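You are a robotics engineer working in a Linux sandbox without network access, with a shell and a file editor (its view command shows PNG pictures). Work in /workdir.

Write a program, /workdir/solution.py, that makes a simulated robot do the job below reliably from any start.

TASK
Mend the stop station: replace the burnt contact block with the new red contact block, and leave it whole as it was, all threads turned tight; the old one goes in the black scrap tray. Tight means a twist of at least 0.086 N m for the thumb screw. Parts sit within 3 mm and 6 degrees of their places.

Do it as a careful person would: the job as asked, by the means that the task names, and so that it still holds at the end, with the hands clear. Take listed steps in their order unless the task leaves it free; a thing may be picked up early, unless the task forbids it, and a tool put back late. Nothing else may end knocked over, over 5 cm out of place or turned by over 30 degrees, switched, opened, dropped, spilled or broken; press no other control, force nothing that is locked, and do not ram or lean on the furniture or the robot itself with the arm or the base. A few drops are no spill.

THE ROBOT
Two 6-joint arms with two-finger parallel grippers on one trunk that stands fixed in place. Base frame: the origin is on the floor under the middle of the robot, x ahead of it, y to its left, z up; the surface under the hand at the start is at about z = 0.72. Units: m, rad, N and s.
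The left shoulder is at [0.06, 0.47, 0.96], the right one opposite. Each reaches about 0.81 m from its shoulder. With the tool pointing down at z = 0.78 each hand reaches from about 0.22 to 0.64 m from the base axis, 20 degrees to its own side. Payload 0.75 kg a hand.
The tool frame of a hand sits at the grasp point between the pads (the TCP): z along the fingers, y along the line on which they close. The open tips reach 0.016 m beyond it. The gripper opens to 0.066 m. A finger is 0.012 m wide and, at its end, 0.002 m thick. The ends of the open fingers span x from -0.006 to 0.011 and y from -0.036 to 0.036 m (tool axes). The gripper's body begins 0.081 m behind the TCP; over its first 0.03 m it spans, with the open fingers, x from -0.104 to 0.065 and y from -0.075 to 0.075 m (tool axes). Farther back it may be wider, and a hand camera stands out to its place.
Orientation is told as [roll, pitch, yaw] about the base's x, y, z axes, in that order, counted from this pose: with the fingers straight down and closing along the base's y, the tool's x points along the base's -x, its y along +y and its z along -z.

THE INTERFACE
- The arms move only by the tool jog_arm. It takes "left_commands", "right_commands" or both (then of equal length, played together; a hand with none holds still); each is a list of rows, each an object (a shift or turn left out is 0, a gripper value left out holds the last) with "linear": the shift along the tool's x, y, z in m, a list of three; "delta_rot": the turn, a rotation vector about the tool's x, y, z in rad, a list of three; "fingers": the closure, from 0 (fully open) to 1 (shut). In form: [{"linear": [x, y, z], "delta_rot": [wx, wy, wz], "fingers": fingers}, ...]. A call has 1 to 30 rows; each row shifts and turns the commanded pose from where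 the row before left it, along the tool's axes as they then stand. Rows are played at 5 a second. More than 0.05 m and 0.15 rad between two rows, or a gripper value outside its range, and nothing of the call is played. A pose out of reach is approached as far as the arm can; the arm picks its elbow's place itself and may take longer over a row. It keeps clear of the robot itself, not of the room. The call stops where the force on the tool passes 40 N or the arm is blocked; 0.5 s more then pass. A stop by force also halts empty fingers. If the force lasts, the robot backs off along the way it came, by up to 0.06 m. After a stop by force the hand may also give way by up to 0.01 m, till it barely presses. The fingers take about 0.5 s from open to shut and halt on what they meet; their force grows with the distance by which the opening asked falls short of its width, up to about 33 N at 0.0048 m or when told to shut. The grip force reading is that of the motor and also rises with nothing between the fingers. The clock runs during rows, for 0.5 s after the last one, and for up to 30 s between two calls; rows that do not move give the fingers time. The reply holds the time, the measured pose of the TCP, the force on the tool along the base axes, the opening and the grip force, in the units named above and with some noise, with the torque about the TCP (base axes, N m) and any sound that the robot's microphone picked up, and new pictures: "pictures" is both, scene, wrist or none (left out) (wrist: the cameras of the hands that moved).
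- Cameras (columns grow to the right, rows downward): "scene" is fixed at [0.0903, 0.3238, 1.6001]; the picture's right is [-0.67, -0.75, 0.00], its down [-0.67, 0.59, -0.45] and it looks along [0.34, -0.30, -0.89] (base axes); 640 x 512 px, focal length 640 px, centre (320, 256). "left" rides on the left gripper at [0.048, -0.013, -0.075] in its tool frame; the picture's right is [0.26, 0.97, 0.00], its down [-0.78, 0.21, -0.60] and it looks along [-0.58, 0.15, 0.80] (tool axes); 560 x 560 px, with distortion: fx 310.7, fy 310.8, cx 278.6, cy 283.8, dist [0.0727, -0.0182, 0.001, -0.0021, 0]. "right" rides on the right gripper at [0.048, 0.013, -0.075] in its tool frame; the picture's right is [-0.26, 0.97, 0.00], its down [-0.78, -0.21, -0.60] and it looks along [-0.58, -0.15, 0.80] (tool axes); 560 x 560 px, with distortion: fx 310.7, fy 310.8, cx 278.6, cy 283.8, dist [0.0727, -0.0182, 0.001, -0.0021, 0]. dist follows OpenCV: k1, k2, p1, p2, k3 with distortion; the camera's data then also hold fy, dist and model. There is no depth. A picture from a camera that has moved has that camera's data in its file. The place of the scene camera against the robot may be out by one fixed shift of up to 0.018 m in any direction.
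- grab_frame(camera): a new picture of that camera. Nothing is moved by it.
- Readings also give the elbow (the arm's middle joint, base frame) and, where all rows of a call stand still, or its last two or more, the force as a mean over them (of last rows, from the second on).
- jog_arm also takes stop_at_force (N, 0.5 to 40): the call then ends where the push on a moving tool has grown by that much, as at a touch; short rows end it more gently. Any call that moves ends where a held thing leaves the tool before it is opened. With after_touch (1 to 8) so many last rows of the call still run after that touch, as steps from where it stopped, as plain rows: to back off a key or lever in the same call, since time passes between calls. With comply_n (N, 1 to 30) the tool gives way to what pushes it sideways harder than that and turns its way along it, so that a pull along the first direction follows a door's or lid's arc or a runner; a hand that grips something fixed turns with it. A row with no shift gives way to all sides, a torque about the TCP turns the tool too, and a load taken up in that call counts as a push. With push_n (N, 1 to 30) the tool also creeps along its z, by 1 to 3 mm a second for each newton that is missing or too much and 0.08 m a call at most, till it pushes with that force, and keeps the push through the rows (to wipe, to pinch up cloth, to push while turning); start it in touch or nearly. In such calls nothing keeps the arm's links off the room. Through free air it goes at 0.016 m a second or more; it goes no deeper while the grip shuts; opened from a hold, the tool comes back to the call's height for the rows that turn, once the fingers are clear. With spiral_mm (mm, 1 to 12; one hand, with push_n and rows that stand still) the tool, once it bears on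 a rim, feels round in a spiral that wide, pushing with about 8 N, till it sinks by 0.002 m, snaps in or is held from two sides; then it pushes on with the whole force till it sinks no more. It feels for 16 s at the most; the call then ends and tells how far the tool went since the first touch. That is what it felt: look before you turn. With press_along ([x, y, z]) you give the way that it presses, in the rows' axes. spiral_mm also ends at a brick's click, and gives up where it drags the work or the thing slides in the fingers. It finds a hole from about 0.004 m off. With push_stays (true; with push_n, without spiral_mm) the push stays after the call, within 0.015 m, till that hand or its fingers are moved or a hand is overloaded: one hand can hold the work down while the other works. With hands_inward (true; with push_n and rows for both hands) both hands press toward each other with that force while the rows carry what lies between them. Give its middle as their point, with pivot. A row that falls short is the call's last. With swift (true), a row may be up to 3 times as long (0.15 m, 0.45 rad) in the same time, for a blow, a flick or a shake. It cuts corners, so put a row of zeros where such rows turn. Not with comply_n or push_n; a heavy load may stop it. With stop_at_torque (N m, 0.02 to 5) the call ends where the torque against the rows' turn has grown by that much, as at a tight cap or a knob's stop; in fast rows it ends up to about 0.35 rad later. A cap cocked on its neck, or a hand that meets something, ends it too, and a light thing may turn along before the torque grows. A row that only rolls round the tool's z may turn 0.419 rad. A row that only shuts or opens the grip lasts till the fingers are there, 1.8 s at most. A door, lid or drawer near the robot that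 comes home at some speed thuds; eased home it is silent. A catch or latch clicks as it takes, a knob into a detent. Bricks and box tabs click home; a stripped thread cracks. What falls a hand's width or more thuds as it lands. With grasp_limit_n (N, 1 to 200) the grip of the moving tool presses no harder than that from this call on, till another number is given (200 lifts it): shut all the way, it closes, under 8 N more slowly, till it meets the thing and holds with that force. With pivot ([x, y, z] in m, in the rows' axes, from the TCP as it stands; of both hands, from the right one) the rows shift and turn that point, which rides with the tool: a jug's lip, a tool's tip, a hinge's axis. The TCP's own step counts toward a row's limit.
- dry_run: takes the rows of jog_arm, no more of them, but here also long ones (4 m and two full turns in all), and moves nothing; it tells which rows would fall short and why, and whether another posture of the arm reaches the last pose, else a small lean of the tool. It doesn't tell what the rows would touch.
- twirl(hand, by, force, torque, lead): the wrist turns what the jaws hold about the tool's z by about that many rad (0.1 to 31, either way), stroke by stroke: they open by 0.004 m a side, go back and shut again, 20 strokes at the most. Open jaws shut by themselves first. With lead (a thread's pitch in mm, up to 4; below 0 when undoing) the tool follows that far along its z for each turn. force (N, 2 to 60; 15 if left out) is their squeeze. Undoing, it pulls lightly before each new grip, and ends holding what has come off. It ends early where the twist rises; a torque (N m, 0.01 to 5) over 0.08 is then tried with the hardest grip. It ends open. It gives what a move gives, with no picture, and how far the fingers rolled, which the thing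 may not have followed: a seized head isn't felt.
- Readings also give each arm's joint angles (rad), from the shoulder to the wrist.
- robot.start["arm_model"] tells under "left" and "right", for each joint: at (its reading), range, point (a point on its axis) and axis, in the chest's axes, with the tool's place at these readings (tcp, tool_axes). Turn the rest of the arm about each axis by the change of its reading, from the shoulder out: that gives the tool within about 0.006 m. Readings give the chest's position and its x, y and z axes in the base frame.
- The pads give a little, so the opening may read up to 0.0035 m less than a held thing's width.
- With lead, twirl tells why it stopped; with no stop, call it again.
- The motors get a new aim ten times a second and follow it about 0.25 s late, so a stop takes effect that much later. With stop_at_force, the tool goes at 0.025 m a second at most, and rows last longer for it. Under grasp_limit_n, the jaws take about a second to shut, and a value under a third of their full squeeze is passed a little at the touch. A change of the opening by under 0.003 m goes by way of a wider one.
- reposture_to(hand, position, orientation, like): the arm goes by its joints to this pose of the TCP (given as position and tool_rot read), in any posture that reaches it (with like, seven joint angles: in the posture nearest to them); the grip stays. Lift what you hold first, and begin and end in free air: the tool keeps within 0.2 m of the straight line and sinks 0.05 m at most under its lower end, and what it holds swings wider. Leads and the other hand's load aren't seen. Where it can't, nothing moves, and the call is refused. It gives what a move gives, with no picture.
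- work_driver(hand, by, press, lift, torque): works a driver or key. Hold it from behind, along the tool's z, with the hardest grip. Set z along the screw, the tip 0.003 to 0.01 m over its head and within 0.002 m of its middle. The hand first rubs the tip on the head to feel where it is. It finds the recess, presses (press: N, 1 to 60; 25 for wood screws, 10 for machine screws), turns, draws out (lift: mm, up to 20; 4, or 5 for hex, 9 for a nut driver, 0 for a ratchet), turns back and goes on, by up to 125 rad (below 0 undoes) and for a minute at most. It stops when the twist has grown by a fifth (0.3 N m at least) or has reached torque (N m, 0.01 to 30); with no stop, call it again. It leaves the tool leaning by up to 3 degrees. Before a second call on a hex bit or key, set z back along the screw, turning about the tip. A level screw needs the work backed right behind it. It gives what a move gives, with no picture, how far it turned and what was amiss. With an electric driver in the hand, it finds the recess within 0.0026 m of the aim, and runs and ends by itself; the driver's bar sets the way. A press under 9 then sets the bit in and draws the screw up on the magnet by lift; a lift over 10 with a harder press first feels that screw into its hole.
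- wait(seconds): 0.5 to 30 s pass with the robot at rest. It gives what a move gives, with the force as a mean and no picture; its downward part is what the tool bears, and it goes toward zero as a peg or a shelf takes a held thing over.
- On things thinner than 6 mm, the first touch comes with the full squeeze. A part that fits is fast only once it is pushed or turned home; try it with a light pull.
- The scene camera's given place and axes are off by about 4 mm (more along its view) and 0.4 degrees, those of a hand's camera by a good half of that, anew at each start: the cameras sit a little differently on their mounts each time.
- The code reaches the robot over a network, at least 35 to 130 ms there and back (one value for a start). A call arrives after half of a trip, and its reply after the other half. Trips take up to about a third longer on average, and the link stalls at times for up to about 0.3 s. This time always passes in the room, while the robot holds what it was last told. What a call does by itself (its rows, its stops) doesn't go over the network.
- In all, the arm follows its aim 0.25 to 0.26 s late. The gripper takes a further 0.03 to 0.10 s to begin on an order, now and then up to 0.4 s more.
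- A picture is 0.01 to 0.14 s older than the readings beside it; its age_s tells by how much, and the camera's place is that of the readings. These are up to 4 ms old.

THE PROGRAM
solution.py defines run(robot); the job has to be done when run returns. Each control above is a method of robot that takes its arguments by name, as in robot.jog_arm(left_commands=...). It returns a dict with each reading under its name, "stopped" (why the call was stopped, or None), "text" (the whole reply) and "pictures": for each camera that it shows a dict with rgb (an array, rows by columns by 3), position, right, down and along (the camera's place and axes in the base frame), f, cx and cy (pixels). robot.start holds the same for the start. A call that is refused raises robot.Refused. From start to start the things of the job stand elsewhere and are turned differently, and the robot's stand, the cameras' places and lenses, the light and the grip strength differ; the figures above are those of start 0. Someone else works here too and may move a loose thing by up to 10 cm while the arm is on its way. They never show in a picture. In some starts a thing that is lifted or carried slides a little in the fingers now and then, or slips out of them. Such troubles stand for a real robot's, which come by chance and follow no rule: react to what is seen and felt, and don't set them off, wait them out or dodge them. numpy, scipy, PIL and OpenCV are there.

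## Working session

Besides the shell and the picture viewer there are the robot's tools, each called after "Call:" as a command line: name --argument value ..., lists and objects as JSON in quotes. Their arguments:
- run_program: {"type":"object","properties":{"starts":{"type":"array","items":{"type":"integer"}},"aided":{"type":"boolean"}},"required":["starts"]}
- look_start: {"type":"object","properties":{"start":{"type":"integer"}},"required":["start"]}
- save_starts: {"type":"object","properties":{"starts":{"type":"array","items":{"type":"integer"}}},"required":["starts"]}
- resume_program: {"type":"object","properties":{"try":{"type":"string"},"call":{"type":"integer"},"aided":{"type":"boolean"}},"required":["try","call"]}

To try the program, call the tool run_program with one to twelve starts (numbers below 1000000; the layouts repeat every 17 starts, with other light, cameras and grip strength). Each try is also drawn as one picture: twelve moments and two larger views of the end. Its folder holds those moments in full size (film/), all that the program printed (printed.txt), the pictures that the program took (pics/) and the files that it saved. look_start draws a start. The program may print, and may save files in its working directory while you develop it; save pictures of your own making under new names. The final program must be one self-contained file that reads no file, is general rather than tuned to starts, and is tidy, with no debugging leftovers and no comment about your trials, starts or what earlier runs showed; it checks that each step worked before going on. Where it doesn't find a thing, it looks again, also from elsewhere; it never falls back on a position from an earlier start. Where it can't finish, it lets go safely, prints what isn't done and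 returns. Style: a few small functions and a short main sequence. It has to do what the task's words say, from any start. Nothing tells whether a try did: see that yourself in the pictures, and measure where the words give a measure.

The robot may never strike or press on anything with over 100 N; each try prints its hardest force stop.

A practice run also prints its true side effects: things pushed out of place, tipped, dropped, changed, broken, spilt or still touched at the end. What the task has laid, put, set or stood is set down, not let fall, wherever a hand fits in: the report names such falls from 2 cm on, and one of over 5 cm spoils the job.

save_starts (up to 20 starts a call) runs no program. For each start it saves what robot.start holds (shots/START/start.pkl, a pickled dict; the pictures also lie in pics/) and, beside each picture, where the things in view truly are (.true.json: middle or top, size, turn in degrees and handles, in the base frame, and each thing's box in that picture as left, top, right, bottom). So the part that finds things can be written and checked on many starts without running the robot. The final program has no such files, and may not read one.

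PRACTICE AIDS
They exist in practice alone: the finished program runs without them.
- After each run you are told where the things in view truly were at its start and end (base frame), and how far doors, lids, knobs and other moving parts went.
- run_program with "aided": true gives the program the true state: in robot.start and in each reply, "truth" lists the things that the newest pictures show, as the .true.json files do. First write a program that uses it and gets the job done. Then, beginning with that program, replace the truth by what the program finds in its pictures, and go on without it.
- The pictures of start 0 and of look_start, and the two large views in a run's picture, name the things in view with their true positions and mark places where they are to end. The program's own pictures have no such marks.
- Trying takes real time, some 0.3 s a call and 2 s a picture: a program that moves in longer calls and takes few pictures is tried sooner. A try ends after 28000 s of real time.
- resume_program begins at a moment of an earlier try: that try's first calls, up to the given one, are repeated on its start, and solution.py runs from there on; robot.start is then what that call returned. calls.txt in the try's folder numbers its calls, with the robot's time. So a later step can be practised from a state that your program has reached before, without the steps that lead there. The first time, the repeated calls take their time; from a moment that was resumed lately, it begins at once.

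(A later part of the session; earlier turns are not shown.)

View /workdir/tmp/m.png

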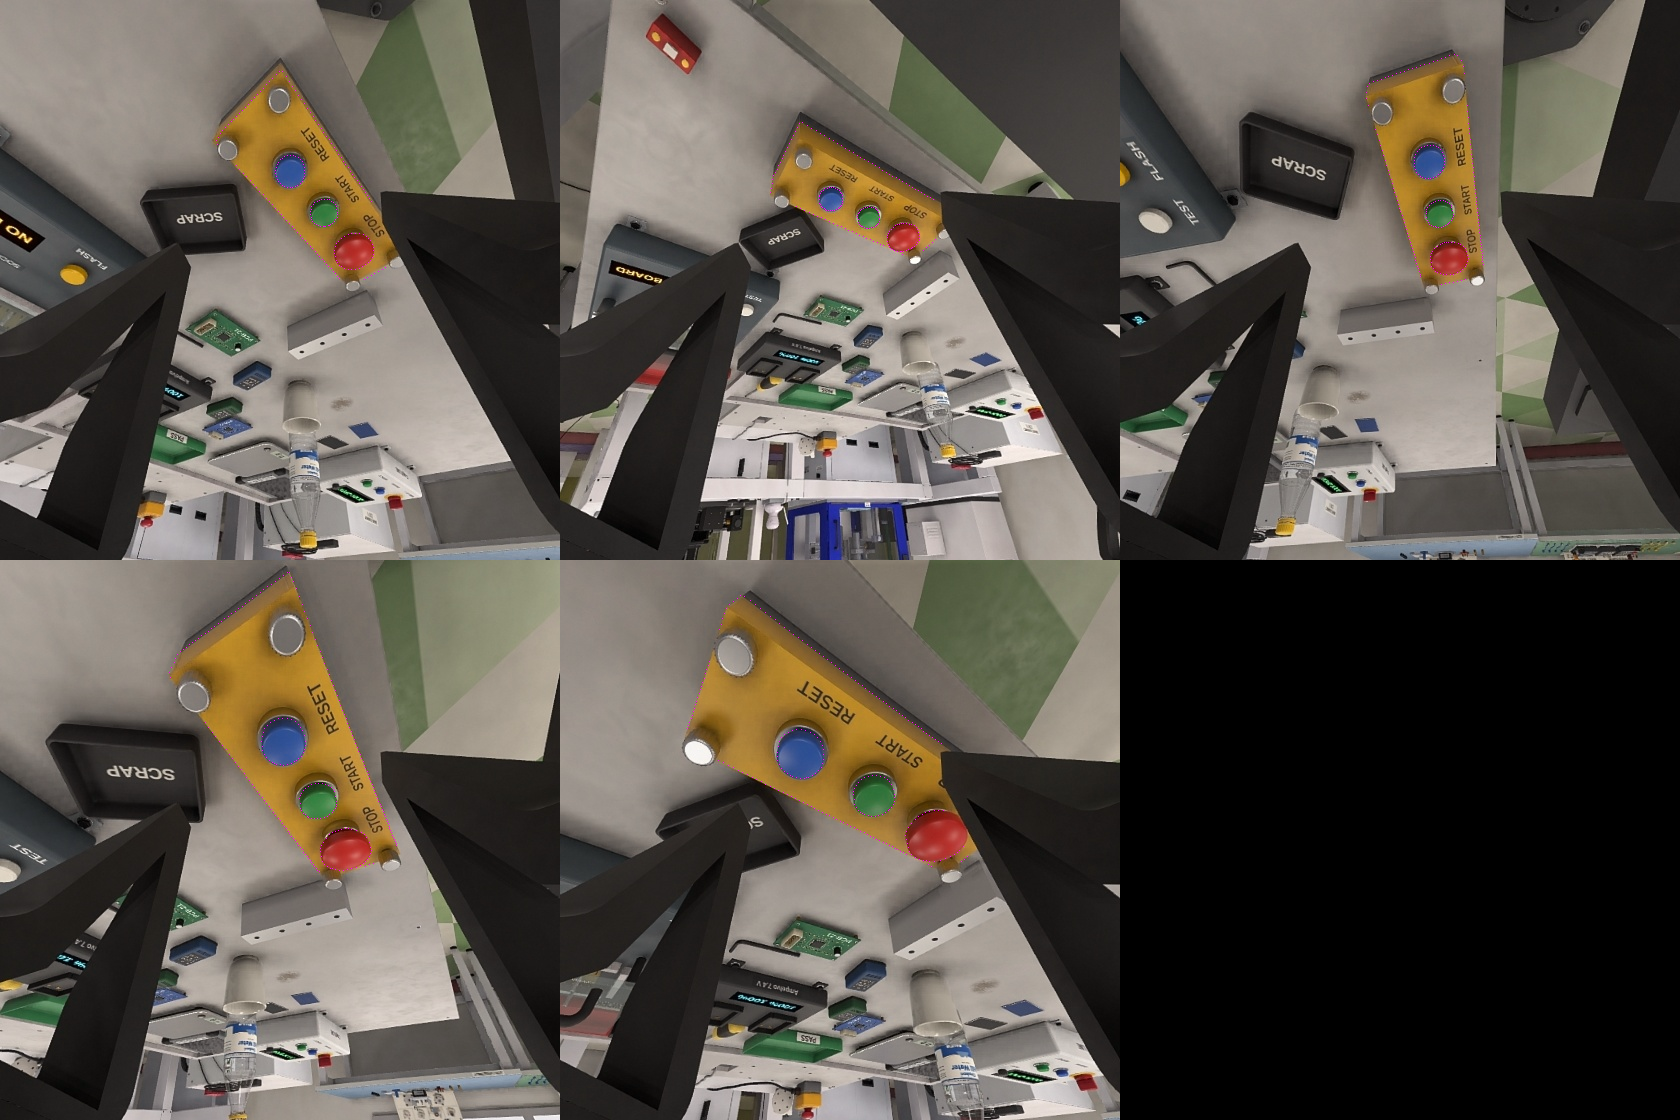

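```bash
cd /workdir; ls; wc -l dev/*.py; cat mk.sh; cat dev/a_geom.py dev/b_vis.py
```

```text
dev
dev_v1
dev_v2
mk.sh
pics
runs
shots
solution.py
start0
tmp
   90 dev/a_geom.py
  260 dev/b_vis.py
  201 dev/c_arm.py
   19 dev/crop.py
  229 dev/d_find.py
  112 dev/dbg.py
  236 dev/e_hand.py
  333 dev/f_job.py
   24 dev/geo.py
   11 dev/mont.py
    9 dev/show.py
   17 dev/x_dry.py
   23 dev/x_fr.py
   21 dev/x_tw.py
 1585 total
cat dev/a_geom.py dev/b_vis.py dev/c_arm.py dev/d_find.py dev/e_hand.py dev/f_job.py "$@" > solution.py
"""Mends the stop station: opens it, swaps the burnt contact block for the new one, and closes it again."""
from dataclasses import dataclass, replace
from itertools import product

import cv2
import numpy as np
from scipy.ndimage import gaussian_filter1d, map_coordinates
from scipy.optimize import least_squares
from scipy.spatial.transform import Rotation

MM, DEG = 1e-3, np.pi / 180
TABLE = 0.72
DOWN = np.diag([-1.0, 1.0, -1.0])


class Trouble(Exception):
    """A step that could not be done."""


# ---------------------------------------------------------------- geometry

def rot(v):
    return Rotation.from_rotvec(v).as_matrix()


def rotvec(R):
    return Rotation.from_matrix(R).as_rotvec()


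def pose(R=np.eye(3), p=(0, 0, 0)):
    T = np.eye(4)
    T[:3, :3], T[:3, 3] = R, p
    return T


def inv(T):
    return pose(T[:3, :3].T, -T[:3, :3].T @ T[:3, 3])


def apply(T, points):
    return np.asarray(points) @ T[:3, :3].T + T[:3, 3]


def nudged(T, x):
    """T shifted by x[:3] and turned about its own origin by x[3:], both in the outer axes."""
    return pose(rot(x[3:]) @ T[:3, :3], T[:3, 3] + x[:3])


def difference(A, B):
    """The nudge that takes B to A."""
    return np.r_[A[:3, 3] - B[:3, 3], rotvec(A[:3, :3] @ B[:3, :3].T)]


def raised(T, dz):
    return pose(T[:3, :3], T[:3, 3] + [0, 0, dz])


def turned(T, angle):
    return T @ pose(rot([0, 0, angle]))


def on_table(x, y, yaw):
    return pose(rot([0, 0, yaw]), [x, y, TABLE])


def yaw_of(T):
    return np.arctan2(-T[0, 1], T[1, 1])


def wrap(angle, period=2 * np.pi):
    return (angle + period / 2) % period - period / 2


def upright(p, yaw):
    """The tool at p, fingers straight down."""
    return pose(rot([0, 0, yaw]) @ DOWN, p)


def lathe(x, y, profile, n=32):
    """Points of an upright round body; all in mm, the profile as (radius, height) pairs."""
    a = np.arange(n) * 2 * np.pi / n
    return MM * np.vstack([np.c_[x + r * np.cos(a), y + r * np.sin(a), np.full(n, z)] for r, z in profile])


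def box(half_x, half_y, z0, z1, x=0, y=0, bevel=0):
    """Corners of a box with bevelled edges; all in mm."""
    signs = np.array([[a, b, c] for a in (-1, 1) for b in (-1, 1) for c in (-1, 1)])
    halves = np.array([half_x, half_y, (z1 - z0) / 2]) - (bevel * (1 - np.eye(3)) if bevel else np.zeros((1, 3)))
    return MM * ((halves[:, None] * signs).reshape(-1, 3) + [x, y, (z0 + z1) / 2])

# ---------------------------------------------------------------- shapes of the things
# A shape is a list of convex parts (colour, points); a part without a colour only hides others.
# The station's parts share one frame: on the table under the middle of the lid, x toward the blue button.

SCREWS = [(-95, -26), (-95, 26), (95, 26), (95, -26)]
RED_SEATS, SEAT_FLOOR, SEAT_RIM = (-67, -33), 4, 11
BUTTON = [(12.2, 66.3), (12.2, 73.65), (11.3, 75.2)]
MUSHROOM = [(13.2, 66.6), (18.7, 73.7), (18.7, 81.4), (17.7, 82.4), (10.2, 86.2)]
LID = ([('yellow', box(104.9, 35.9, 23.65, 57)), ('red', lathe(-50, 0, MUSHROOM)),
        ('green', lathe(0, 0, BUTTON)), ('blue', lathe(50, 0, BUTTON))]
       + [(None, lathe(x, y, [(8, 57), (8, 77)], 12)) for x, y in SCREWS])
PLATE = ([('white', box(81.85, 28.95, 34.4, 37.8))]
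         + [('shade', lathe(x, 0, [(9, 37.8), (9, 40.1)])) for x in (-50, 0, 50)]
         + [(None, box(2.5, 13, 37.8, 48.5, x)) for x in (-25, 25)])
BOSSES = ([('white', lathe(x, y, [(6.2, 22.1)], 20)) for x, y in SCREWS]
          + [('shade', lathe(x, y, [(3, 21.3)], 16)) for x, y in SCREWS])
TRAY = [('dark', box(50, 37.5, 0, 24, bevel=2))]
BURNT = [('rust', box(6.9, 16.9, 0, 28, bevel=1.2))]


def block(colour, x=0, foot=0):
    return ([(colour, box(6.9, 16.9, foot, foot + 28, x, bevel=1.2)), ('white', box(3.5, 4.5, foot + 28, foot + 30, x))]
            + [('yellow', lathe(x, y, [(3.15, foot + 28.2)], 16)) for y in (-11.5, 11.5)])


def block_faces(shape):
    """A block's shape and grip when it stands on its foot, lies on its side and stands on its end."""
    for axes in (np.eye(3), [[0, 1, 0], [0, 0, 1], [1, 0, 0]], [[-1, 0, 0], [0, 0, 1], [0, 1, 0]]):
        parts = [(colour, points @ np.transpose(axes)) for colour, points in shape]
        low, size = parts[0][1].min(0), np.ptp(parts[0][1], axis=0)
        yield dict(shape=[(colour, points - low - size * [0.5, 0.5, 0]) for colour, points in parts],
                   width=size[0] - MM, opening=size[0] + 9 * MM, height=max(size[2] / MM + 1, 19))


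def open_base(sound=(), hidden=()):
    """The base with sound red blocks in some seats, and blocks that only hide in others."""
    blocks = [('blue', 50), ('green', 2)] + [('red', x) for x in sound]
    seats = blocks[:2] + [('red', x) for x in RED_SEATS]
    return (BOSSES + [part for colour, x in blocks for part in block(colour, x, SEAT_FLOOR)]
            + [(colour, box(9.2, 19.8, 4.5, 11.2, x)) for colour, x in seats]
            + [(None, box(7, 17, SEAT_FLOOR, 34, x)) for x in hidden]
            + [(None, lathe(x, y, [(3, 4), (3, 42)], 8)) for x, y in ((25, -23), (-25, 23))])


def finger_edges(gap):
    """Short pieces of the fingertips' outline, in the tool frame."""
    pieces, t = [], np.linspace(0.15, 0.9, 8)[:, None]
    for s in (-1, 1):
        front, back, outer = np.array([[7.9, 0, 16.4], [-1.55, -0.2 * s, 16], [7.63, 2.5 * s, 16.4]])
        for a, b in ((front, back), (back, back + [-8.5, 2.2 * s, -25]), (outer + [5.2, 10.3 * s, -25], outer)):
            pieces.append(np.stack([a + t * (b - a), a + (t + 0.01 * s) * (b - a)], 1) * MM + [0, s * gap / 2, 0])
    return np.concatenate(pieces)


def finger_bodies(gap):
    """Convex bodies that cover the fingers, in the tool frame."""
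    blade = [[9, -0.5, 17], [-3, -0.5, 17], [9, 3, 17], [-26, 3, -55], [22, 30, -50], [26, 4, -45], [-15, 30, -55]]
    root = [[24, 3, -25], [24, 32, -30], [-30, 3, -60], [-30, 40, -60], [30, 3, -62], [30, 40, -62]]
    return [(np.array(b) * MM + [0, gap / 2, 0]) * [1, s, 1] for s in (-1, 1) for b in (blade, root)]


# ---------------------------------------------------------------- seeing

HUES = {
    'yellow': lambda r, g, b: np.minimum(r - b, 1.5 * (g - b)),
    'red': lambda r, g, b: r - 1.4 * g,
    'rust': lambda r, g, b: 1.5 * np.minimum(r - g, 2 * (r - g) - 2 * abs(g - b)),
    'green': lambda r, g, b: np.minimum(g - r, 1.5 * (g - b)),
    'blue': lambda r, g, b: b - r,
}
GREYS = {
    'dark': lambda r, g, b: 110 - np.maximum(np.maximum(r, g), b),
    'white': lambda r, g, b: np.minimum(np.minimum(r, g), b),
    'shade': lambda r, g, b: 255 - np.minimum(np.minimum(r, g), b),
}


def hull(points):
    """Indices and flat coordinates of the outline of points in a camera's frame."""
    flat = points[:, :2] / np.maximum(points[:, 2:], 0.004)
    order = cv2.convexHull(flat.astype(np.float32), returnPoints=False)[:, 0]
    return order, flat[order]


def within(polygon, points, margin):
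    side = np.roll(polygon, -1, 0) - polygon
    out = side[:, ::-1] * [1, -1] / (np.linalg.norm(side, axis=1)[:, None] + 1e-12)
    return (points @ out.T < (polygon * out).sum(1) + margin).all(-1)


class View:
    """A picture with its camera's pose, and the bodies (in the camera's frame) that cover a part of it."""

    def __init__(self, picture):
        self.rgb = picture['rgb'].astype(np.float32)
        axes = np.column_stack([picture['right'], picture['down'], picture['along']])
        self.camera = pose(Rotation.from_matrix(axes).as_matrix(), picture['position'])
        self.focal = np.array([picture['f'], picture.get('fy', picture['f'])])
        self.centre = np.array([picture['cx'], picture['cy']])
        self.dist = np.array(picture.get('dist', np.zeros(5)), float)
        self.covers, self.layers = [], {}

    def layer(self, colour):
        """How strongly each pixel has this colour."""
        if colour not in self.layers:
            gain = np.sqrt(220 / (self.rgb.max(2) + 20)) if colour in HUES else 1     # evens out light and shade
            self.layers[colour] = np.maximum({**HUES, **GREYS}[colour](*np.moveaxis(self.rgb, 2, 0)), 0) * gain
        return self.layers[colour]

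    def pixels(self, local):
        """Where points in the camera's frame show."""
        x, y = np.moveaxis(local[..., :2] / np.maximum(local[..., 2:], 0.004), -1, 0)
        k1, k2, p1, p2, k3 = self.dist
        r = np.minimum(x * x + y * y, 3)
        g = 1 + r * (k1 + r * (k2 + r * k3))
        bent = [x * g + 2 * p1 * x * y + p2 * (r + 2 * x * x), y * g + 2 * p2 * x * y + p1 * (r + 2 * y * y)]
        return np.stack(bent, -1) * self.focal + self.centre

    def shows(self, local):
        """Which points in the camera's frame are in the picture and not covered."""
        pixels, flat = self.pixels(local), local[..., :2] / np.maximum(local[..., 2:], 0.004)
        shows = (local[..., 2] > 0.02) & (pixels > 6).all(-1) & (pixels < np.array(self.rgb.shape[1::-1]) - 7).all(-1)
        for body in self.covers:
            shows &= ~within(hull(body)[1], flat, 4 / self.focal[0])
        return shows

    def sample(self, image, points):
        """An image's values at a grid of points in the room, and which of them show."""
        local = apply(inv(self.camera), points)
        return cv2.remap(image, self.pixels(local).astype(np.float32), None, cv2.INTER_LINEAR), self.shows(local)

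    def normals(self, pieces):
        pixels = self.pixels(pieces)
        along = pixels[:, 1] - pixels[:, 0]
        return pixels[:, 0], along[:, ::-1] * [1, -1] / (np.linalg.norm(along, axis=1)[:, None] + 1e-12)

    def edges(self, colour, pixels, normals, reach):
        """The steps out of this colour near the pixels, along the normals, and which are clear."""
        t = np.arange(-reach - 3, reach + 3.01, 0.5)
        line = pixels[:, None] + t[:, None] * normals[:, None]
        side = (normals[:, ::-1] * [1, -1])[:, None]
        profile = sum(map_coordinates(self.layer(colour), (line + k * side).T[::-1], order=1, mode='nearest').T
                      for k in (-1, 0, 1)) / 3
        fall = -2 * gaussian_filter1d(profile, 1.6, axis=1, order=1, mode='nearest')
        i, k = np.arange(len(pixels)), 6 + (fall * np.exp(-0.5 * (t / reach) ** 2))[:, 6:-6].argmax(1)
        for _ in range(2):
            k = k - 1 + np.argmax([fall[i, k - 1], fall[i, k], fall[i, k + 1]], 0)
        a, b, c = fall[i, k - 1], fall[i, k], fall[i, k + 1]
        offset = t[k] + 0.25 * np.clip((a - c) / np.minimum(a - 2 * b + c, -1e-6), -2, 2)
        return pixels + offset[:, None] * normals, b > 5


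def outline(view, shape, to_camera):
    """For each coloured part, the points of its outline that show: (colour, points, pixels, normals)."""
    hulls, tops = [hull(apply(to_camera, points)) for _, points in shape], [points[:, 2].max() for _, points in shape]
    for k, (colour, points) in enumerate(shape):
        if colour is None:
            continue
        order, flat = hulls[k]
        count = np.clip(np.linalg.norm(np.roll(flat, -1, 0) - flat, axis=1) * view.focal[0] / 4, 1, 90).astype(int)
        a, b = points[np.repeat(order, count)], points[np.repeat(np.roll(order, -1), count)]
        t = np.concatenate([(np.arange(n) + 0.5) / n for n in count])[:, None]
        pieces = np.stack([a + t * (b - a), a + (t + 0.01) * (b - a)], 1)
        local = apply(to_camera, pieces)
        shows, flat = view.shows(local[:, 0]), local[:, 0, :2] / local[:, 0, 2:]
        for j, (other, _) in enumerate(shape):
            under = shows & ((pieces[:, 0, 2] < tops[j] - MM) | (other == colour))
            if j != k and under.any():
                shows[under] = ~within(hulls[j][1], flat[under], 3 / view.focal[0])
        if shows.any():
            yield colour, pieces[shows, 0], *view.normals(local[shows])


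def robust_step(misses, x, spread, scale):
    """One Gauss-Newton step on pixel misses that ignores outliers; x is held to 0 by `spread`."""
    r = misses(x)
    J = np.array([(misses(x + step) - r) / 1e-6 for step in 1e-6 * np.eye(len(x))]).T
    weight, prior = 0.25 / (scale ** 2 + r ** 2), 1 / spread ** 2
    return x - np.linalg.solve(J.T @ (J * weight[:, None]) + np.diag(prior), J.T @ (weight * r) + prior * x)


def fit(view, shape, place, spread, reach=16):
    """Fits a shape's outline to the picture, within `spread` of a place. Gives the share that matches, and the pose."""
    x, to_camera = np.zeros(6), inv(view.camera)
    while reach > 1.9:
        found = [(points, normals, *view.edges(colour, pixels, normals, round(reach)), np.full(len(points), len(points)))
                 for colour, points, pixels, normals in outline(view, shape, to_camera @ nudged(place, x))]
        if sum(part[3].sum() for part in found) < 12:
            return 0, place
        points, normals, targets, clear, sizes = map(np.concatenate, zip(*found))

        def misses(x):
            return ((view.pixels(apply(to_camera @ nudged(place, x), points)) - targets) * normals).sum(1) * clear

        for _ in range(3):
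            x = robust_step(misses, x, spread, max(0.5, reach / 4))
        reach *= 0.75
    slack = 0.8 + 0.15 * MM * view.focal[0] / apply(to_camera @ place, points)[:, 2]
    return np.average(clear & (abs(misses(x)) < slack), weights=sizes ** -0.5), nudged(place, x)


def refit(view, shape, place, spread):
    """Like fit, but where the match is poor it also starts from places round about."""
    best = fit(view, shape, place, spread)
    for a in np.arange(6) * np.pi / 3:
        if best[0] < 0.68:
            other = fit(view, shape, nudged(place, 6 * MM * np.r_[np.cos(a), np.sin(a), 0, 0, 0, 0]), spread)
            best = other if other[0] > best[0] + 0.03 else best
    return best


def true_mount(view, mount, gap):
    """The share of the fingertips' outline that matches, and the camera's place on the hand that they tell."""
    pieces, x = finger_edges(gap), np.zeros(3)
    for reach in (18, 14, 12, 9, 6, 4, 3):
        pixels, normals = view.normals(apply(inv(mount), pieces - x))
        targets, clear = view.edges('dark', pixels, -normals, reach)

        def misses(x):
            return ((view.pixels(apply(inv(mount), pieces[:, 0] - x)) - targets) * normals).sum(1) * clear

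        for _ in range(3):
            x = robust_step(misses, x, np.full(3, 4 * MM), reach / 6)
    return np.mean(clear & (abs(misses(x)) < 0.7)), pose(p=x) @ mount


def stamp(flat):
    """A convex figure (corners in cells) as a mask centred on the cell (0, 0)."""
    k = int(abs(flat).max()) + 4
    mask = np.zeros((2 * k + 1, 2 * k + 1), np.uint8)
    return cv2.fillConvexPoly(mask, cv2.convexHull(np.round((flat + k) * 16).astype(np.int32)), 1, shift=4)


def search(view, shape, middle, radius, turns, others=()):
    """The few level poses, round a point and beside other things, at which the shape's top faces stand out best."""
    span = max(np.linalg.norm(points[:, :2], axis=1).max() for _, points in shape)
    cell = 2 * MM if span < 0.05 else 3.5 * MM
    parts = [(colour, points) for colour, points in shape if colour and np.ptp(points[:, 0]) > 3.5 * cell]
    steps = np.arange(-radius - span - 5 * cell, radius + span + 5 * cell, cell)
    grid = np.dstack(np.meshgrid(steps, steps, [0.0])) + middle
    maps = [view.sample(view.layer(colour), grid + [0, 0, points[:, 2].max()]) for colour, points in parts]
    sight = (view.camera[:3, 3] - middle) / (view.camera[2, 3] - middle[2])
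    scores = np.zeros((len(turns), *grid.shape[:2]), np.float32)
    for score, turn in zip(scores, turns):
        for (_, points), (values, shows) in zip(parts, maps):
            flat = (points @ rot([0, 0, turn]).T + sight * (points[:, 2:].max() - points[:, 2:]))[:, :2] / cell
            shift = np.round(flat.mean(0)).astype(int)
            inside = stamp(flat - shift)
            ring = cv2.dilate(inside, np.ones((5, 5), np.uint8)) - inside
            (a, seen_a), (b, seen_b) = ([cv2.filter2D(np.float32(image), -1, mask / mask.sum()) for image in (values * shows, shows)]
                                        for mask in (inside, ring))
            contrast = np.tanh((a / (seen_a + 0.01) - b / (seen_b + 0.01)) / 70) * np.minimum(seen_a, seen_b)
            score += np.roll(contrast, -shift[::-1], (0, 1)) / len(parts)
    best = scores.max(0) * (np.linalg.norm(grid - middle, axis=2) < radius) * np.all([other.beside(grid) for other in others], 0)
    for _ in range(3):
        i = np.unravel_index(best.argmax(), best.shape)
        if best[i] > 0.2:
            yield pose(rot([0, 0, turns[scores[:, i[0], i[1]].argmax()]]), grid[i])
        best[np.linalg.norm(grid - grid[i], axis=2) < 0.02] = 0
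```

```bash
cd /workdir; cat dev/c_arm.py
```

```text
# ---------------------------------------------------------------- moving

JOINTS = [0, 1, 3, 4, 5, 6]
STICK = np.array([2.5, 29, 7, 2.6, 2.8, 2.8]) * 1e-3        # by how much a joint's aim must lead before it moves
MISREAD = np.array([1.2, 0.5, 0.7, 3, 1.7, 2]) * DEG        # by how much a joint's reading is usually off
RAIL, PADDLE = box(20, 80, -91, -89), box(22, 28, -111, -81, -82)       # the gripper's wide parts, in the tool frame
TRUNK_FRONT, TRUNK_TOP = 0.19, 0.875
OPEN, FULL = 0.066, 200
STILL = {'linear': [0, 0, 0]}
CLEAR, HIGH = TABLE + 0.125, TABLE + 0.25                   # heights over the things at hand, and over the furniture
EYES = [(0.08, 0, 0.33), (0.22, 0.08, 0.36), (0, -0.08, 0.33), (0.14, -0.03, 0.24), (0.03, 0.03, 0.23)]


def grip_row(gap):
    return {'fingers': float(np.clip(1 - gap / OPEN, 0, 1))}


def roll_rows(angle):
    n = int(abs(angle) / 0.41) + 1
    return [{'delta_rot': [0, 0, angle / n]}] * n


class Hand:
    """One arm. Its poses are true ones: its joints' readings are corrected by what its camera has shown."""

    def __init__(self, robot, side):
        self.robot, self.side, self.other = robot, side, None
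        model, chest = robot.start['arm_model'][side], np.array(robot.start['chest position'])
        self.zero, self.limits = np.array(model['at'])[JOINTS], np.array(model['range'])[JOINTS]
        self.points, self.axes = np.array(model['point'])[JOINTS] + chest, np.array(model['axis'])[JOINTS]
        self.axes /= np.linalg.norm(self.axes, axis=1)[:, None]
        self.home = pose(Rotation.from_matrix(np.array(model['tool_axes']).T).as_matrix(), model['tcp'] + chest)
        self.limits += np.outer([0.05, 0.025, 0.25, 0.05, 0.05, 0.05], [1, -1])
        self.limits[3], self.limits[4, 0] = (-1.6, 1.6), 0.25               # a straight wrist would flip over
        self.shoulder, self.offsets, self.lead = self.points[1], np.zeros(6), np.zeros(6)
        self.load, self.hold, self.state, self.heard = None, np.eye(4), 'busy', ''
        self.note(robot.start)
        self.mount = inv(self.pose) @ View(robot.start['pictures'][side]).camera

    def note(self, reply):
        """Takes in the readings of a reply."""
        turn = Rotation.from_euler('xyz', reply[self.side + '_tool_rot']).as_matrix()
        read = pose(turn @ DOWN, reply[self.side + '_position'])
        self.joints = self.solve(read, np.array(reply[self.side + '_joint angles'])[JOINTS])
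        self.gap = reply[self.side + '_finger_gap']
        self.heard += str(reply.get('heard') or '')
        return reply

    @property
    def pose(self):
        return self.forward(self.joints + self.offsets)[0]

    def bearing(self, point):
        return np.arctan2(point[1] - self.shoulder[1], point[0] - self.shoulder[0])

    def distance(self, points):
        return np.linalg.norm(np.asarray(points)[..., :2] - self.shoulder[:2], axis=-1)

    def forward(self, joints):
        """The tool's pose at these joint angles, and its Jacobian."""
        T, axes, points = np.eye(4), [], []
        for R, axis, point in zip(rot(self.axes * (joints - self.zero)[:, None]), self.axes, self.points):
            axes.append(T[:3, :3] @ axis)
            points.append(apply(T, point))
            T = T @ pose(R, point - R @ point)
        T = T @ self.home
        return T, np.vstack([np.cross(axes, T[:3, 3] - points).T, np.transpose(axes)])

    def solve(self, target, joints):
        for _ in range(25):
            T, J = self.forward(joints)
            miss = difference(target, T)
            if abs(miss).max() < 1e-6:
                break
            step = np.linalg.solve(J.T @ J + 1e-5 * np.eye(6), J.T @ miss)
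            joints = joints + step / max(1, abs(step).max() / 0.4)
        return joints

    def joints_for(self, target):
        """The joint readings for a pose; None where it is out of reach."""
        bearing = self.bearing(target[:3, 3])
        swing, roll = bearing * self.axes[0, 2], wrap(yaw_of(target) - bearing) * np.sign(self.axes[5, 2])
        true = self.solve(target, np.array([swing, 0.5, 1.4, 0, 1.2, roll]))
        joints = true - self.offsets
        body = apply(self.forward(joints)[0], np.vstack([RAIL, PADDLE * [0.7, 0.5, 1]]))
        fits = ((joints > self.limits[:, 0]) & (joints < self.limits[:, 1])).all()
        clear = ((body[:, 0] > TRUNK_FRONT) | (body[:, 2] > TRUNK_TOP)).all()
        return joints if fits and clear and abs(difference(target, self.forward(true)[0])).max() < 1e-4 else None

    def reaches(self, target):
        return self.joints_for(target) is not None

    def farther(self, target, by):
        """A pose moved straight away from the shoulder."""
        return pose(p=rot([0, 0, self.bearing(target[:3, 3])]) @ [by, 0, 0]) @ target

    def jog(self, rows, **options):
        self.state = 'busy'
        return self.note(self.robot.jog_arm(**{self.side + '_commands': rows}, **options))

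    def play(self, rows, **options):
        """Plays rows that must not be cut short."""
        for i in range(0, len(rows), 30):
            stopped = self.jog(rows[i:i + 30], **options)['stopped']
            if stopped:
                self.lead = np.zeros(6)
                raise Trouble(f'the {self.side} hand was {stopped}')

    def follow(self, path):
        """Plays a list of aims, the first of which is the present one."""
        steps = [inv(a) @ b for a, b in zip(path, path[1:])]
        self.play([{'linear': T[:3, 3].tolist(), 'delta_rot': rotvec(T[:3, :3]).tolist()} for T in steps])

    def move(self, target, step=0.03):
        """Goes straight to a pose, leading each joint by as much as its friction holds it back."""
        goal = self.joints_for(target)
        if goal is None:
            raise Trouble(f'the {self.side} hand cannot reach {target[:3, 3].round(3)}')
        stick = STICK * [1, self.distance(apply(target, [0, 0, -0.12])), 1, 1, 1, 1]    # the shoulder's grows with reach
        aim = goal + stick * np.clip((goal - self.joints) / 1.5e-3, -1, 1)
        first, last = self.forward(self.joints + self.lead)[0], self.forward(aim)[0]
        turn = (aim[0] - self.joints[0]) * self.axes[0, 2] + (aim[5] - self.joints[5]) * self.axes[5, 2]
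        turn += wrap(yaw_of(last) - yaw_of(first) - turn)
        rest = difference(last, nudged(first, np.r_[0, 0, 0, 0, 0, turn]))
        step *= min(1, goal[2] / 1.4, max(self.joints[2], 0.3) / 1.4)       # a stretched elbow has to turn faster
        n = int(max(np.linalg.norm(rest[:3]) / step, (abs(turn) + np.linalg.norm(rest[3:])) / 0.13)) + 1
        self.follow([nudged(nudged(first, np.r_[0, 0, 0, 0, 0, turn * t]), rest * t) for t in np.linspace(0, 1, n + 1)])
        self.lead = np.clip(aim - self.joints, -stick, stick)
        if not self.near(target, 0.03):
            raise Trouble(f'the {self.side} hand fell short of {target[:3, 3].round(3)}')

    def near(self, target, slack):
        miss = difference(target, self.pose)
        return np.linalg.norm(miss[:3]) < slack and np.linalg.norm(miss[3:]) < slack / 0.07

    def settle(self, target, slack=0.7 * MM, step=0.007):
        """Moves to a pose and corrects until the readings agree with it."""
        for _ in range(6):
            if not self.near(target, slack):
                self.move(target, step)

    def relax(self):
        """Takes the lead off the joints, so that they do not creep on."""
        self.follow([self.forward(self.joints + self.lead)[0], self.forward(self.joints)[0]])
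        self.lead = np.zeros(6)

    def press(self, force, **options):
        """Creeps straight down until the tool, or what it holds, presses with this force."""
        self.play([STILL] * 10, push_n=force, press_along=(-self.pose[2, :3]).tolist(), **options)

    def drawn_in(self, target):
        """The pose, drawn toward the shoulder till it is in reach."""
        return next(filter(self.reaches, (self.farther(target, -5 * MM * k) for k in range(60))), target)

    def rise(self, z, step=0.03):
        if self.pose[2, 3] < z - 5 * MM:
            self.move(self.drawn_in(raised(self.pose, z - self.pose[2, 3])), step)

    def hover(self, target, z=CLEAR):
        """Goes up to a clear height, and across to over a pose."""
        self.other.park()
        self.rise(z)
        self.move(self.drawn_in(raised(target, z - target[2, 3])), 0.015 if self.load else 0.03)

    def overlook(self, point, eye=EYES[0]):
        """Goes to where the camera has a point in view; the eye is told as (back, aside, up) from the point."""
        self.other.park()
        back = max(min(eye[0], self.distance(point) - 0.2), 0.03)
        for more in np.arange(0, 0.4, 0.02):
            sight = rot([0, 0, self.bearing(point)]) @ [back + more, -eye[1], -eye[2]]
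            lean = np.arctan2(np.hypot(*sight[:2]), eye[2]) - 19 * DEG
            R = rot([0, 0, np.arctan2(sight[1], sight[0])]) @ rot([0, -lean, 0]) @ DOWN
            target = pose(R, np.r_[point[:2], TABLE] - sight - R @ self.mount[:3, 3])
            if self.reaches(target):
                break
        self.rise(CLEAR)
        self.move(target)

    def park(self):
        if self.state == 'busy':
            self.rise(CLEAR)
            self.rise(HIGH)
            self.move(upright([self.shoulder[0] + 0.27, self.shoulder[1], HIGH + 0.07], 0))
            self.state = 'parked'

    def fingers(self, gap, squeeze=FULL):
        self.play([grip_row(gap)], grasp_limit_n=squeeze)

    def twist(self):
        """The torque on the tool about the vertical, as a mean of some readings."""
        return np.mean([self.jog([STILL])[self.side + '_wrist_torque'][2] for _ in range(6)])

    def view(self):
        """A new picture from the hand."""
        view = View(self.jog([STILL] * 2, pictures='wrist')['pictures'][self.side])
        view.camera = self.pose @ self.mount
        for hand in (self,) if self.other.state == 'parked' else (self, self.other):
            view.covers += [apply(inv(view.camera) @ hand.pose, body) for body in finger_bodies(hand.gap)]
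        return view
```

```bash
cd /workdir; cat dev/d_find.py
```

```text
# ---------------------------------------------------------------- finding things

LARGE = np.r_[5 * MM, 5 * MM, 1.2 * MM, 0.6 * DEG, 0.6 * DEG, 1.5 * DEG]     # how far a thing may be from where
SMALL = np.r_[4 * MM, 4 * MM, 0.8 * MM, 0.1 * DEG, 0.1 * DEG, 3 * DEG]       # it is expected, by its size
LOOSE = np.repeat([6 * MM, 4 * DEG], 3)                                      # or after a fall
CELL = 4 * MM
FIELD = np.dstack(np.meshgrid(np.arange(0.1, 0.7, CELL), np.arange(-0.4, 0.9, CELL), [TABLE]))


@dataclass(eq=False)
class Thing:
    """A shape, how it is gripped, and where it was last seen."""
    name: str
    shape: list
    spread: np.ndarray
    period: float = np.pi                       # the turn after which it looks the same
    height: float = 0                           # of the tool over its frame when gripped, mm
    yaws: tuple = (np.pi / 2, -np.pi / 2)
    leans: tuple = (0,)
    width: float = 0
    opening: float = OPEN
    squeeze: float = FULL
    place: np.ndarray = None
    rest: float = 0                             # the height of its frame over the table when at rest
    sure: bool = False
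    fallen: bool = False                        # it may then lie askew, or on another face
    faces: tuple = ({},)                        # what is different about it on each face that it can lie on

    @property
    def points(self):
        return np.vstack([points for _, points in self.shape])

    @property
    def level(self):
        """Its place, laid level on what it rests on."""
        return raised(on_table(*self.place[:2, 3], yaw_of(self.place)), self.rest)

    @property
    def askew(self):
        return self.fallen and np.linalg.norm(difference(self.place, self.level) / LOOSE) > 1

    def at(self, x, y, z):
        return apply(self.place, np.array([x, y, z]) * MM)

    def beside(self, points, margin=5 * MM):
        """Which points lie outside its footprint."""
        return (abs(apply(inv(self.level), points))[..., :2] > abs(self.points[:, :2]).max(0) + margin).any(-1)


def check_load(hand, view):
    """Sees whether the load has slid in the fingers; it then counts as covering a part of the view."""
    load, spread = hand.load, np.repeat([2 * MM, 3 * DEG], 3)
    if abs(hand.gap - load.width) > 4 * MM:
        raise Trouble(f'the {load.name} is not in the hand')
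    kept = fit(view, load.shape, hand.pose @ hand.hold, spread / 1000, 2)[0]
    share, place = refit(view, load.shape, hand.pose @ hand.hold, spread)
    if share > max(kept + 0.15, 0.5):
        hand.hold = inv(hand.pose) @ place
    elif kept < 0.4:
        raise Trouble(f'the {load.name} does not show in the hand')
    view.covers += [apply(inv(view.camera) @ hand.pose @ hand.hold, points) for _, points in load.shape]


def picture(hand):
    view = hand.view()
    if hand.load:
        check_load(hand, view)
    return view


def look(hand, thing, radius=0):
    """Measures a thing's place anew from where the hand is, and searches within a radius if it has moved."""
    view = picture(hand)
    if hand.load and sum(len(part[1]) for part in outline(view, thing.shape, inv(view.camera) @ thing.level)) < 40:
        return view                                                         # hidden by the load
    share, place = refit(view, thing.shape, *((thing.place, LOOSE) if thing.askew else (thing.level, thing.spread)))
    if share > 0.55:
        thing.place = place
    elif not (radius and spot(view, thing, thing.place[:3, 3], radius, thing.spread)):
        thing.sure = False
        raise Trouble(f'the {thing.name} is not where it was')
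    return view


def spot(view, thing, middle, radius, spread, others=()):
    """Looks for a thing round a point in one view, but not on the other things. Gives how well it shows, or 0."""
    if thing.fallen:
        return spot_fallen(view, thing, middle, radius, spread, others)
    fits = [(0, None) if thing.place is None else fit(view, thing.shape, thing.level, spread)]
    if fits[0][0] < 0.8:
        turns = np.arange(0, thing.period, 15 * DEG) + (0 if thing.place is None else yaw_of(thing.place)) - np.pi / 2
        places = search(view, thing.shape, np.r_[middle[:2], TABLE + thing.rest], radius, turns, others)
        fits += [refit(view, thing.shape, place, spread * [2, 2, 1, 1, 1, 4]) for place in places]
    return take_best(thing, fits)


def take_best(thing, fits):
    share, place = max(fits, key=lambda found: found[0], default=(0, None))
    if share < 0.68:
        return 0
    thing.place = place
    return share


def spot_fallen(view, thing, middle, radius, spread, others):
    """Like spot, for a thing that may lie on any of its faces or, if it has but one, lean on something."""
    ways = [replace(thing, fallen=False, **face) for face in thing.faces]
    shares = [spot(view, way, middle, radius, spread, others)
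              * view.shows(apply(inv(view.camera) @ way.place, way.points)).mean() for way in ways]
    if max(shares) > 0.6:
        vars(thing).update(vars(ways[np.argmax(shares)]), fallen=True)
        return max(shares)
    places, centre = [thing.place], pose(p=thing.shape[0][1].mean(0))
    if len(ways) == 1:
        turns = np.arange(-6, 6) * 15 * DEG + yaw_of(thing.place)
        tilts = [centre @ pose(rot([roll, pitch, 0]) @ rot([0, 0, flip])) @ inv(centre) for flip, roll, pitch
                 in product(np.arange(0, thing.period, np.pi), (0, 0.4, -0.4), (0, 0.25, -0.25))]
        level = search(view, thing.shape[:1], np.r_[middle[:2], TABLE + thing.rest + 0.025], radius, turns)
        places += [place @ tilt for place, tilt in product(level, tilts)]
    return take_best(thing, [fit(view, thing.shape, place, 3 * LOOSE, 24) for place in places])


def locate(hands, thing, others):
    """Finds a thing roughly: in the scene camera's picture, or else by going over the table."""
    for hand in hands:
        hand.park()
    rough = np.r_[5 * MM, 5 * MM, 8 * MM, 3 * DEG, 3 * DEG, 3 * DEG]
    view = View(hands[0].robot.grab_frame(camera='scene')['pictures']['scene'])
    if spot(view, thing, [0.4, 0.12], 0.42, rough * [1, 1, 1, 0.2, 0.2, 1], others):
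        return
    for point in [(0.32, 0.05), (0.48, 0.1), (0.45, 0.3), (0.3, 0.28), (0.3, 0.5), (0.3, -0.15), (0.48, -0.12)]:
        hand = min(hands, key=lambda hand: hand.distance(point))
        hand.overlook(point)
        if spot(picture(hand), thing, point, 0.16, rough, others):
            return
    raise Trouble(f'the {thing.name} is nowhere to be seen')


def find(hands, thing, others):
    """Finds a thing with the camera of the nearer free hand, where it was last seen or else anywhere on the table."""
    for attempt in range(2):
        if thing.place is None or attempt:
            locate(hands, thing, others)
        middle = thing.place[:3, 3]
        seer = min(hands, key=lambda hand: hand.distance(middle) + (hand.load is not None))
        for eye in EYES[:3]:
            seer.overlook(middle, eye)
            if spot(picture(seer), thing, middle, 0.15, thing.spread, others):
                thing.sure = True
                return
    raise Trouble(f'the {thing.name} does not show from near')


def fit_joints(hands, lid, sightings):
    """Sets the joints' offsets and the lid's place so that all sightings agree. Gives what remains, in mm or degrees."""
    def misses(x):
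        place, offsets = on_table(*x[12:]), dict(zip(hands, x[:12].reshape(2, 6)))
        return np.concatenate([difference(hand.forward(joints + offsets[hand])[0] @ hand.mount @ seen, place)
                               for hand, joints, seen in sightings]) / np.tile(np.repeat([MM, DEG], 3), len(sightings))

    first = np.r_[hands[0].offsets, hands[1].offsets, lid.place[:2, 3], yaw_of(lid.place)]
    x = least_squares(lambda x: np.r_[misses(x), 0.7 * x[:12] / np.tile(MISREAD, 2)], first, x_scale=0.01).x
    (hands[0].offsets, hands[1].offsets), lid.place = x[:12].reshape(2, 6), on_table(*x[12:])
    return abs(misses(x)).max()


def calibrate(hands, lid):
    """Learns where the cameras sit and how far the joints' readings are off, by viewing the lid from all round."""
    locate(hands, lid, ())
    sightings, rough = [], np.r_[8 * MM, 8 * MM, 10 * MM, 5 * DEG, 5 * DEG, 3 * DEG]
    for hand in hands:
        hand.fingers(OPEN)
        best, hand.offsets = 0.5, np.zeros(6)
        for eye in EYES:
            middle = lid.place[:3, 3]
            hand.overlook(middle, eye)
            view = hand.view()
            share, mount = true_mount(view, hand.mount, hand.gap)
            if share > best:
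                best, hand.mount = share, mount
            if spot(view, lid, middle, 0.12, rough):
                sightings.append((hand, hand.joints, inv(view.camera) @ lid.place))
                if fit_joints(hands, lid, sightings) > 5:
                    raise Trouble('the views of the lid do not agree')
        if best == 0.5 or sum(seer is hand for seer, _, _ in sightings) < 3:
            raise Trouble(f'the {hand.side} camera could not be calibrated')


def bare_table(view):
    """Which cells of the table show in a view, and which of them look bare."""
    image = np.log(cv2.GaussianBlur(view.rgb, (0, 0), 1.2) + 10)
    slope = np.hypot(*(cv2.Sobel(image.mean(2), -1, *order) for order in ((1, 0), (0, 1)))) / 8
    (colour, shows), (slope, _) = view.sample(image, FIELD), view.sample(cv2.dilate(slope, np.ones((3, 3))), FIELD)
    eye, light = view.camera[:3, 3], colour.mean(2)
    shows &= np.linalg.norm(FIELD[..., :2] - eye[:2], axis=2) < 1.3 * (eye[2] - TABLE)
    tint = colour - light[..., None]
    grey = shows & (light > np.log(100)) & (np.linalg.norm(tint, axis=2) < 0.2)
    cast = np.median(tint[grey], 0) if grey.any() else 0
    return shows, (light > np.log(75)) & (np.linalg.norm(tint - cast, axis=2) < 0.07) & (slope < 0.03)


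def survey(stands, station):
    """The cells of the table that are free, as seen from some stands (hand, point, eye); the station counts as free."""
    seen, taken = np.zeros((2, *FIELD.shape[:2]), bool)
    for hand, point, eye in stands:
        hand.overlook(point, eye)
        view = picture(hand)
        view.covers.append(apply(inv(view.camera) @ station.level, box(124, 48, 0, 60)))
        view.covers.append(apply(inv(view.camera) @ station.level, box(105, 36, 60, 90)))
        shows, bare = bare_table(view)
        seen, taken = seen | shows, taken | (shows & ~bare)
    free = (seen | ~station.beside(FIELD, 0.03)) & ~taken
    past_edge = (taken.sum(0) > 0.5 * seen.sum(0)) & (FIELD[0, :, 0] < min(station.place[0, 3] - 0.03, 0.33))
    return free & ~np.maximum.accumulate(past_edge[::-1])[::-1]


def free_places(free, thing, yaws):
    """Places (x, y, yaw) all over the table, and the room that the thing would have round it at each."""
    room = cv2.distanceTransform(np.pad(free, 1).astype(np.uint8), cv2.DIST_L2, 5)[1:-1, 1:-1] * CELL
    half = abs(thing.points[:, :2]).max(0)
    footprint = np.dstack(np.meshgrid(*(np.linspace(-h, h, int(h / 0.012) + 2) for h in half), [0])).reshape(-1, 3)
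    middles, places, rooms = FIELD[room > 0][::3], [], []
    for yaw in yaws:
        cells = (middles[:, None] + footprint @ rot([0, 0, yaw]).T - FIELD[0, 0]) / CELL
        rooms.append(map_coordinates(room, [cells[..., 1], cells[..., 0]], order=1).min(1))
        places.append(np.c_[middles[:, :2], np.full(len(middles), yaw)])
    return np.vstack(places), np.concatenate(rooms)
```

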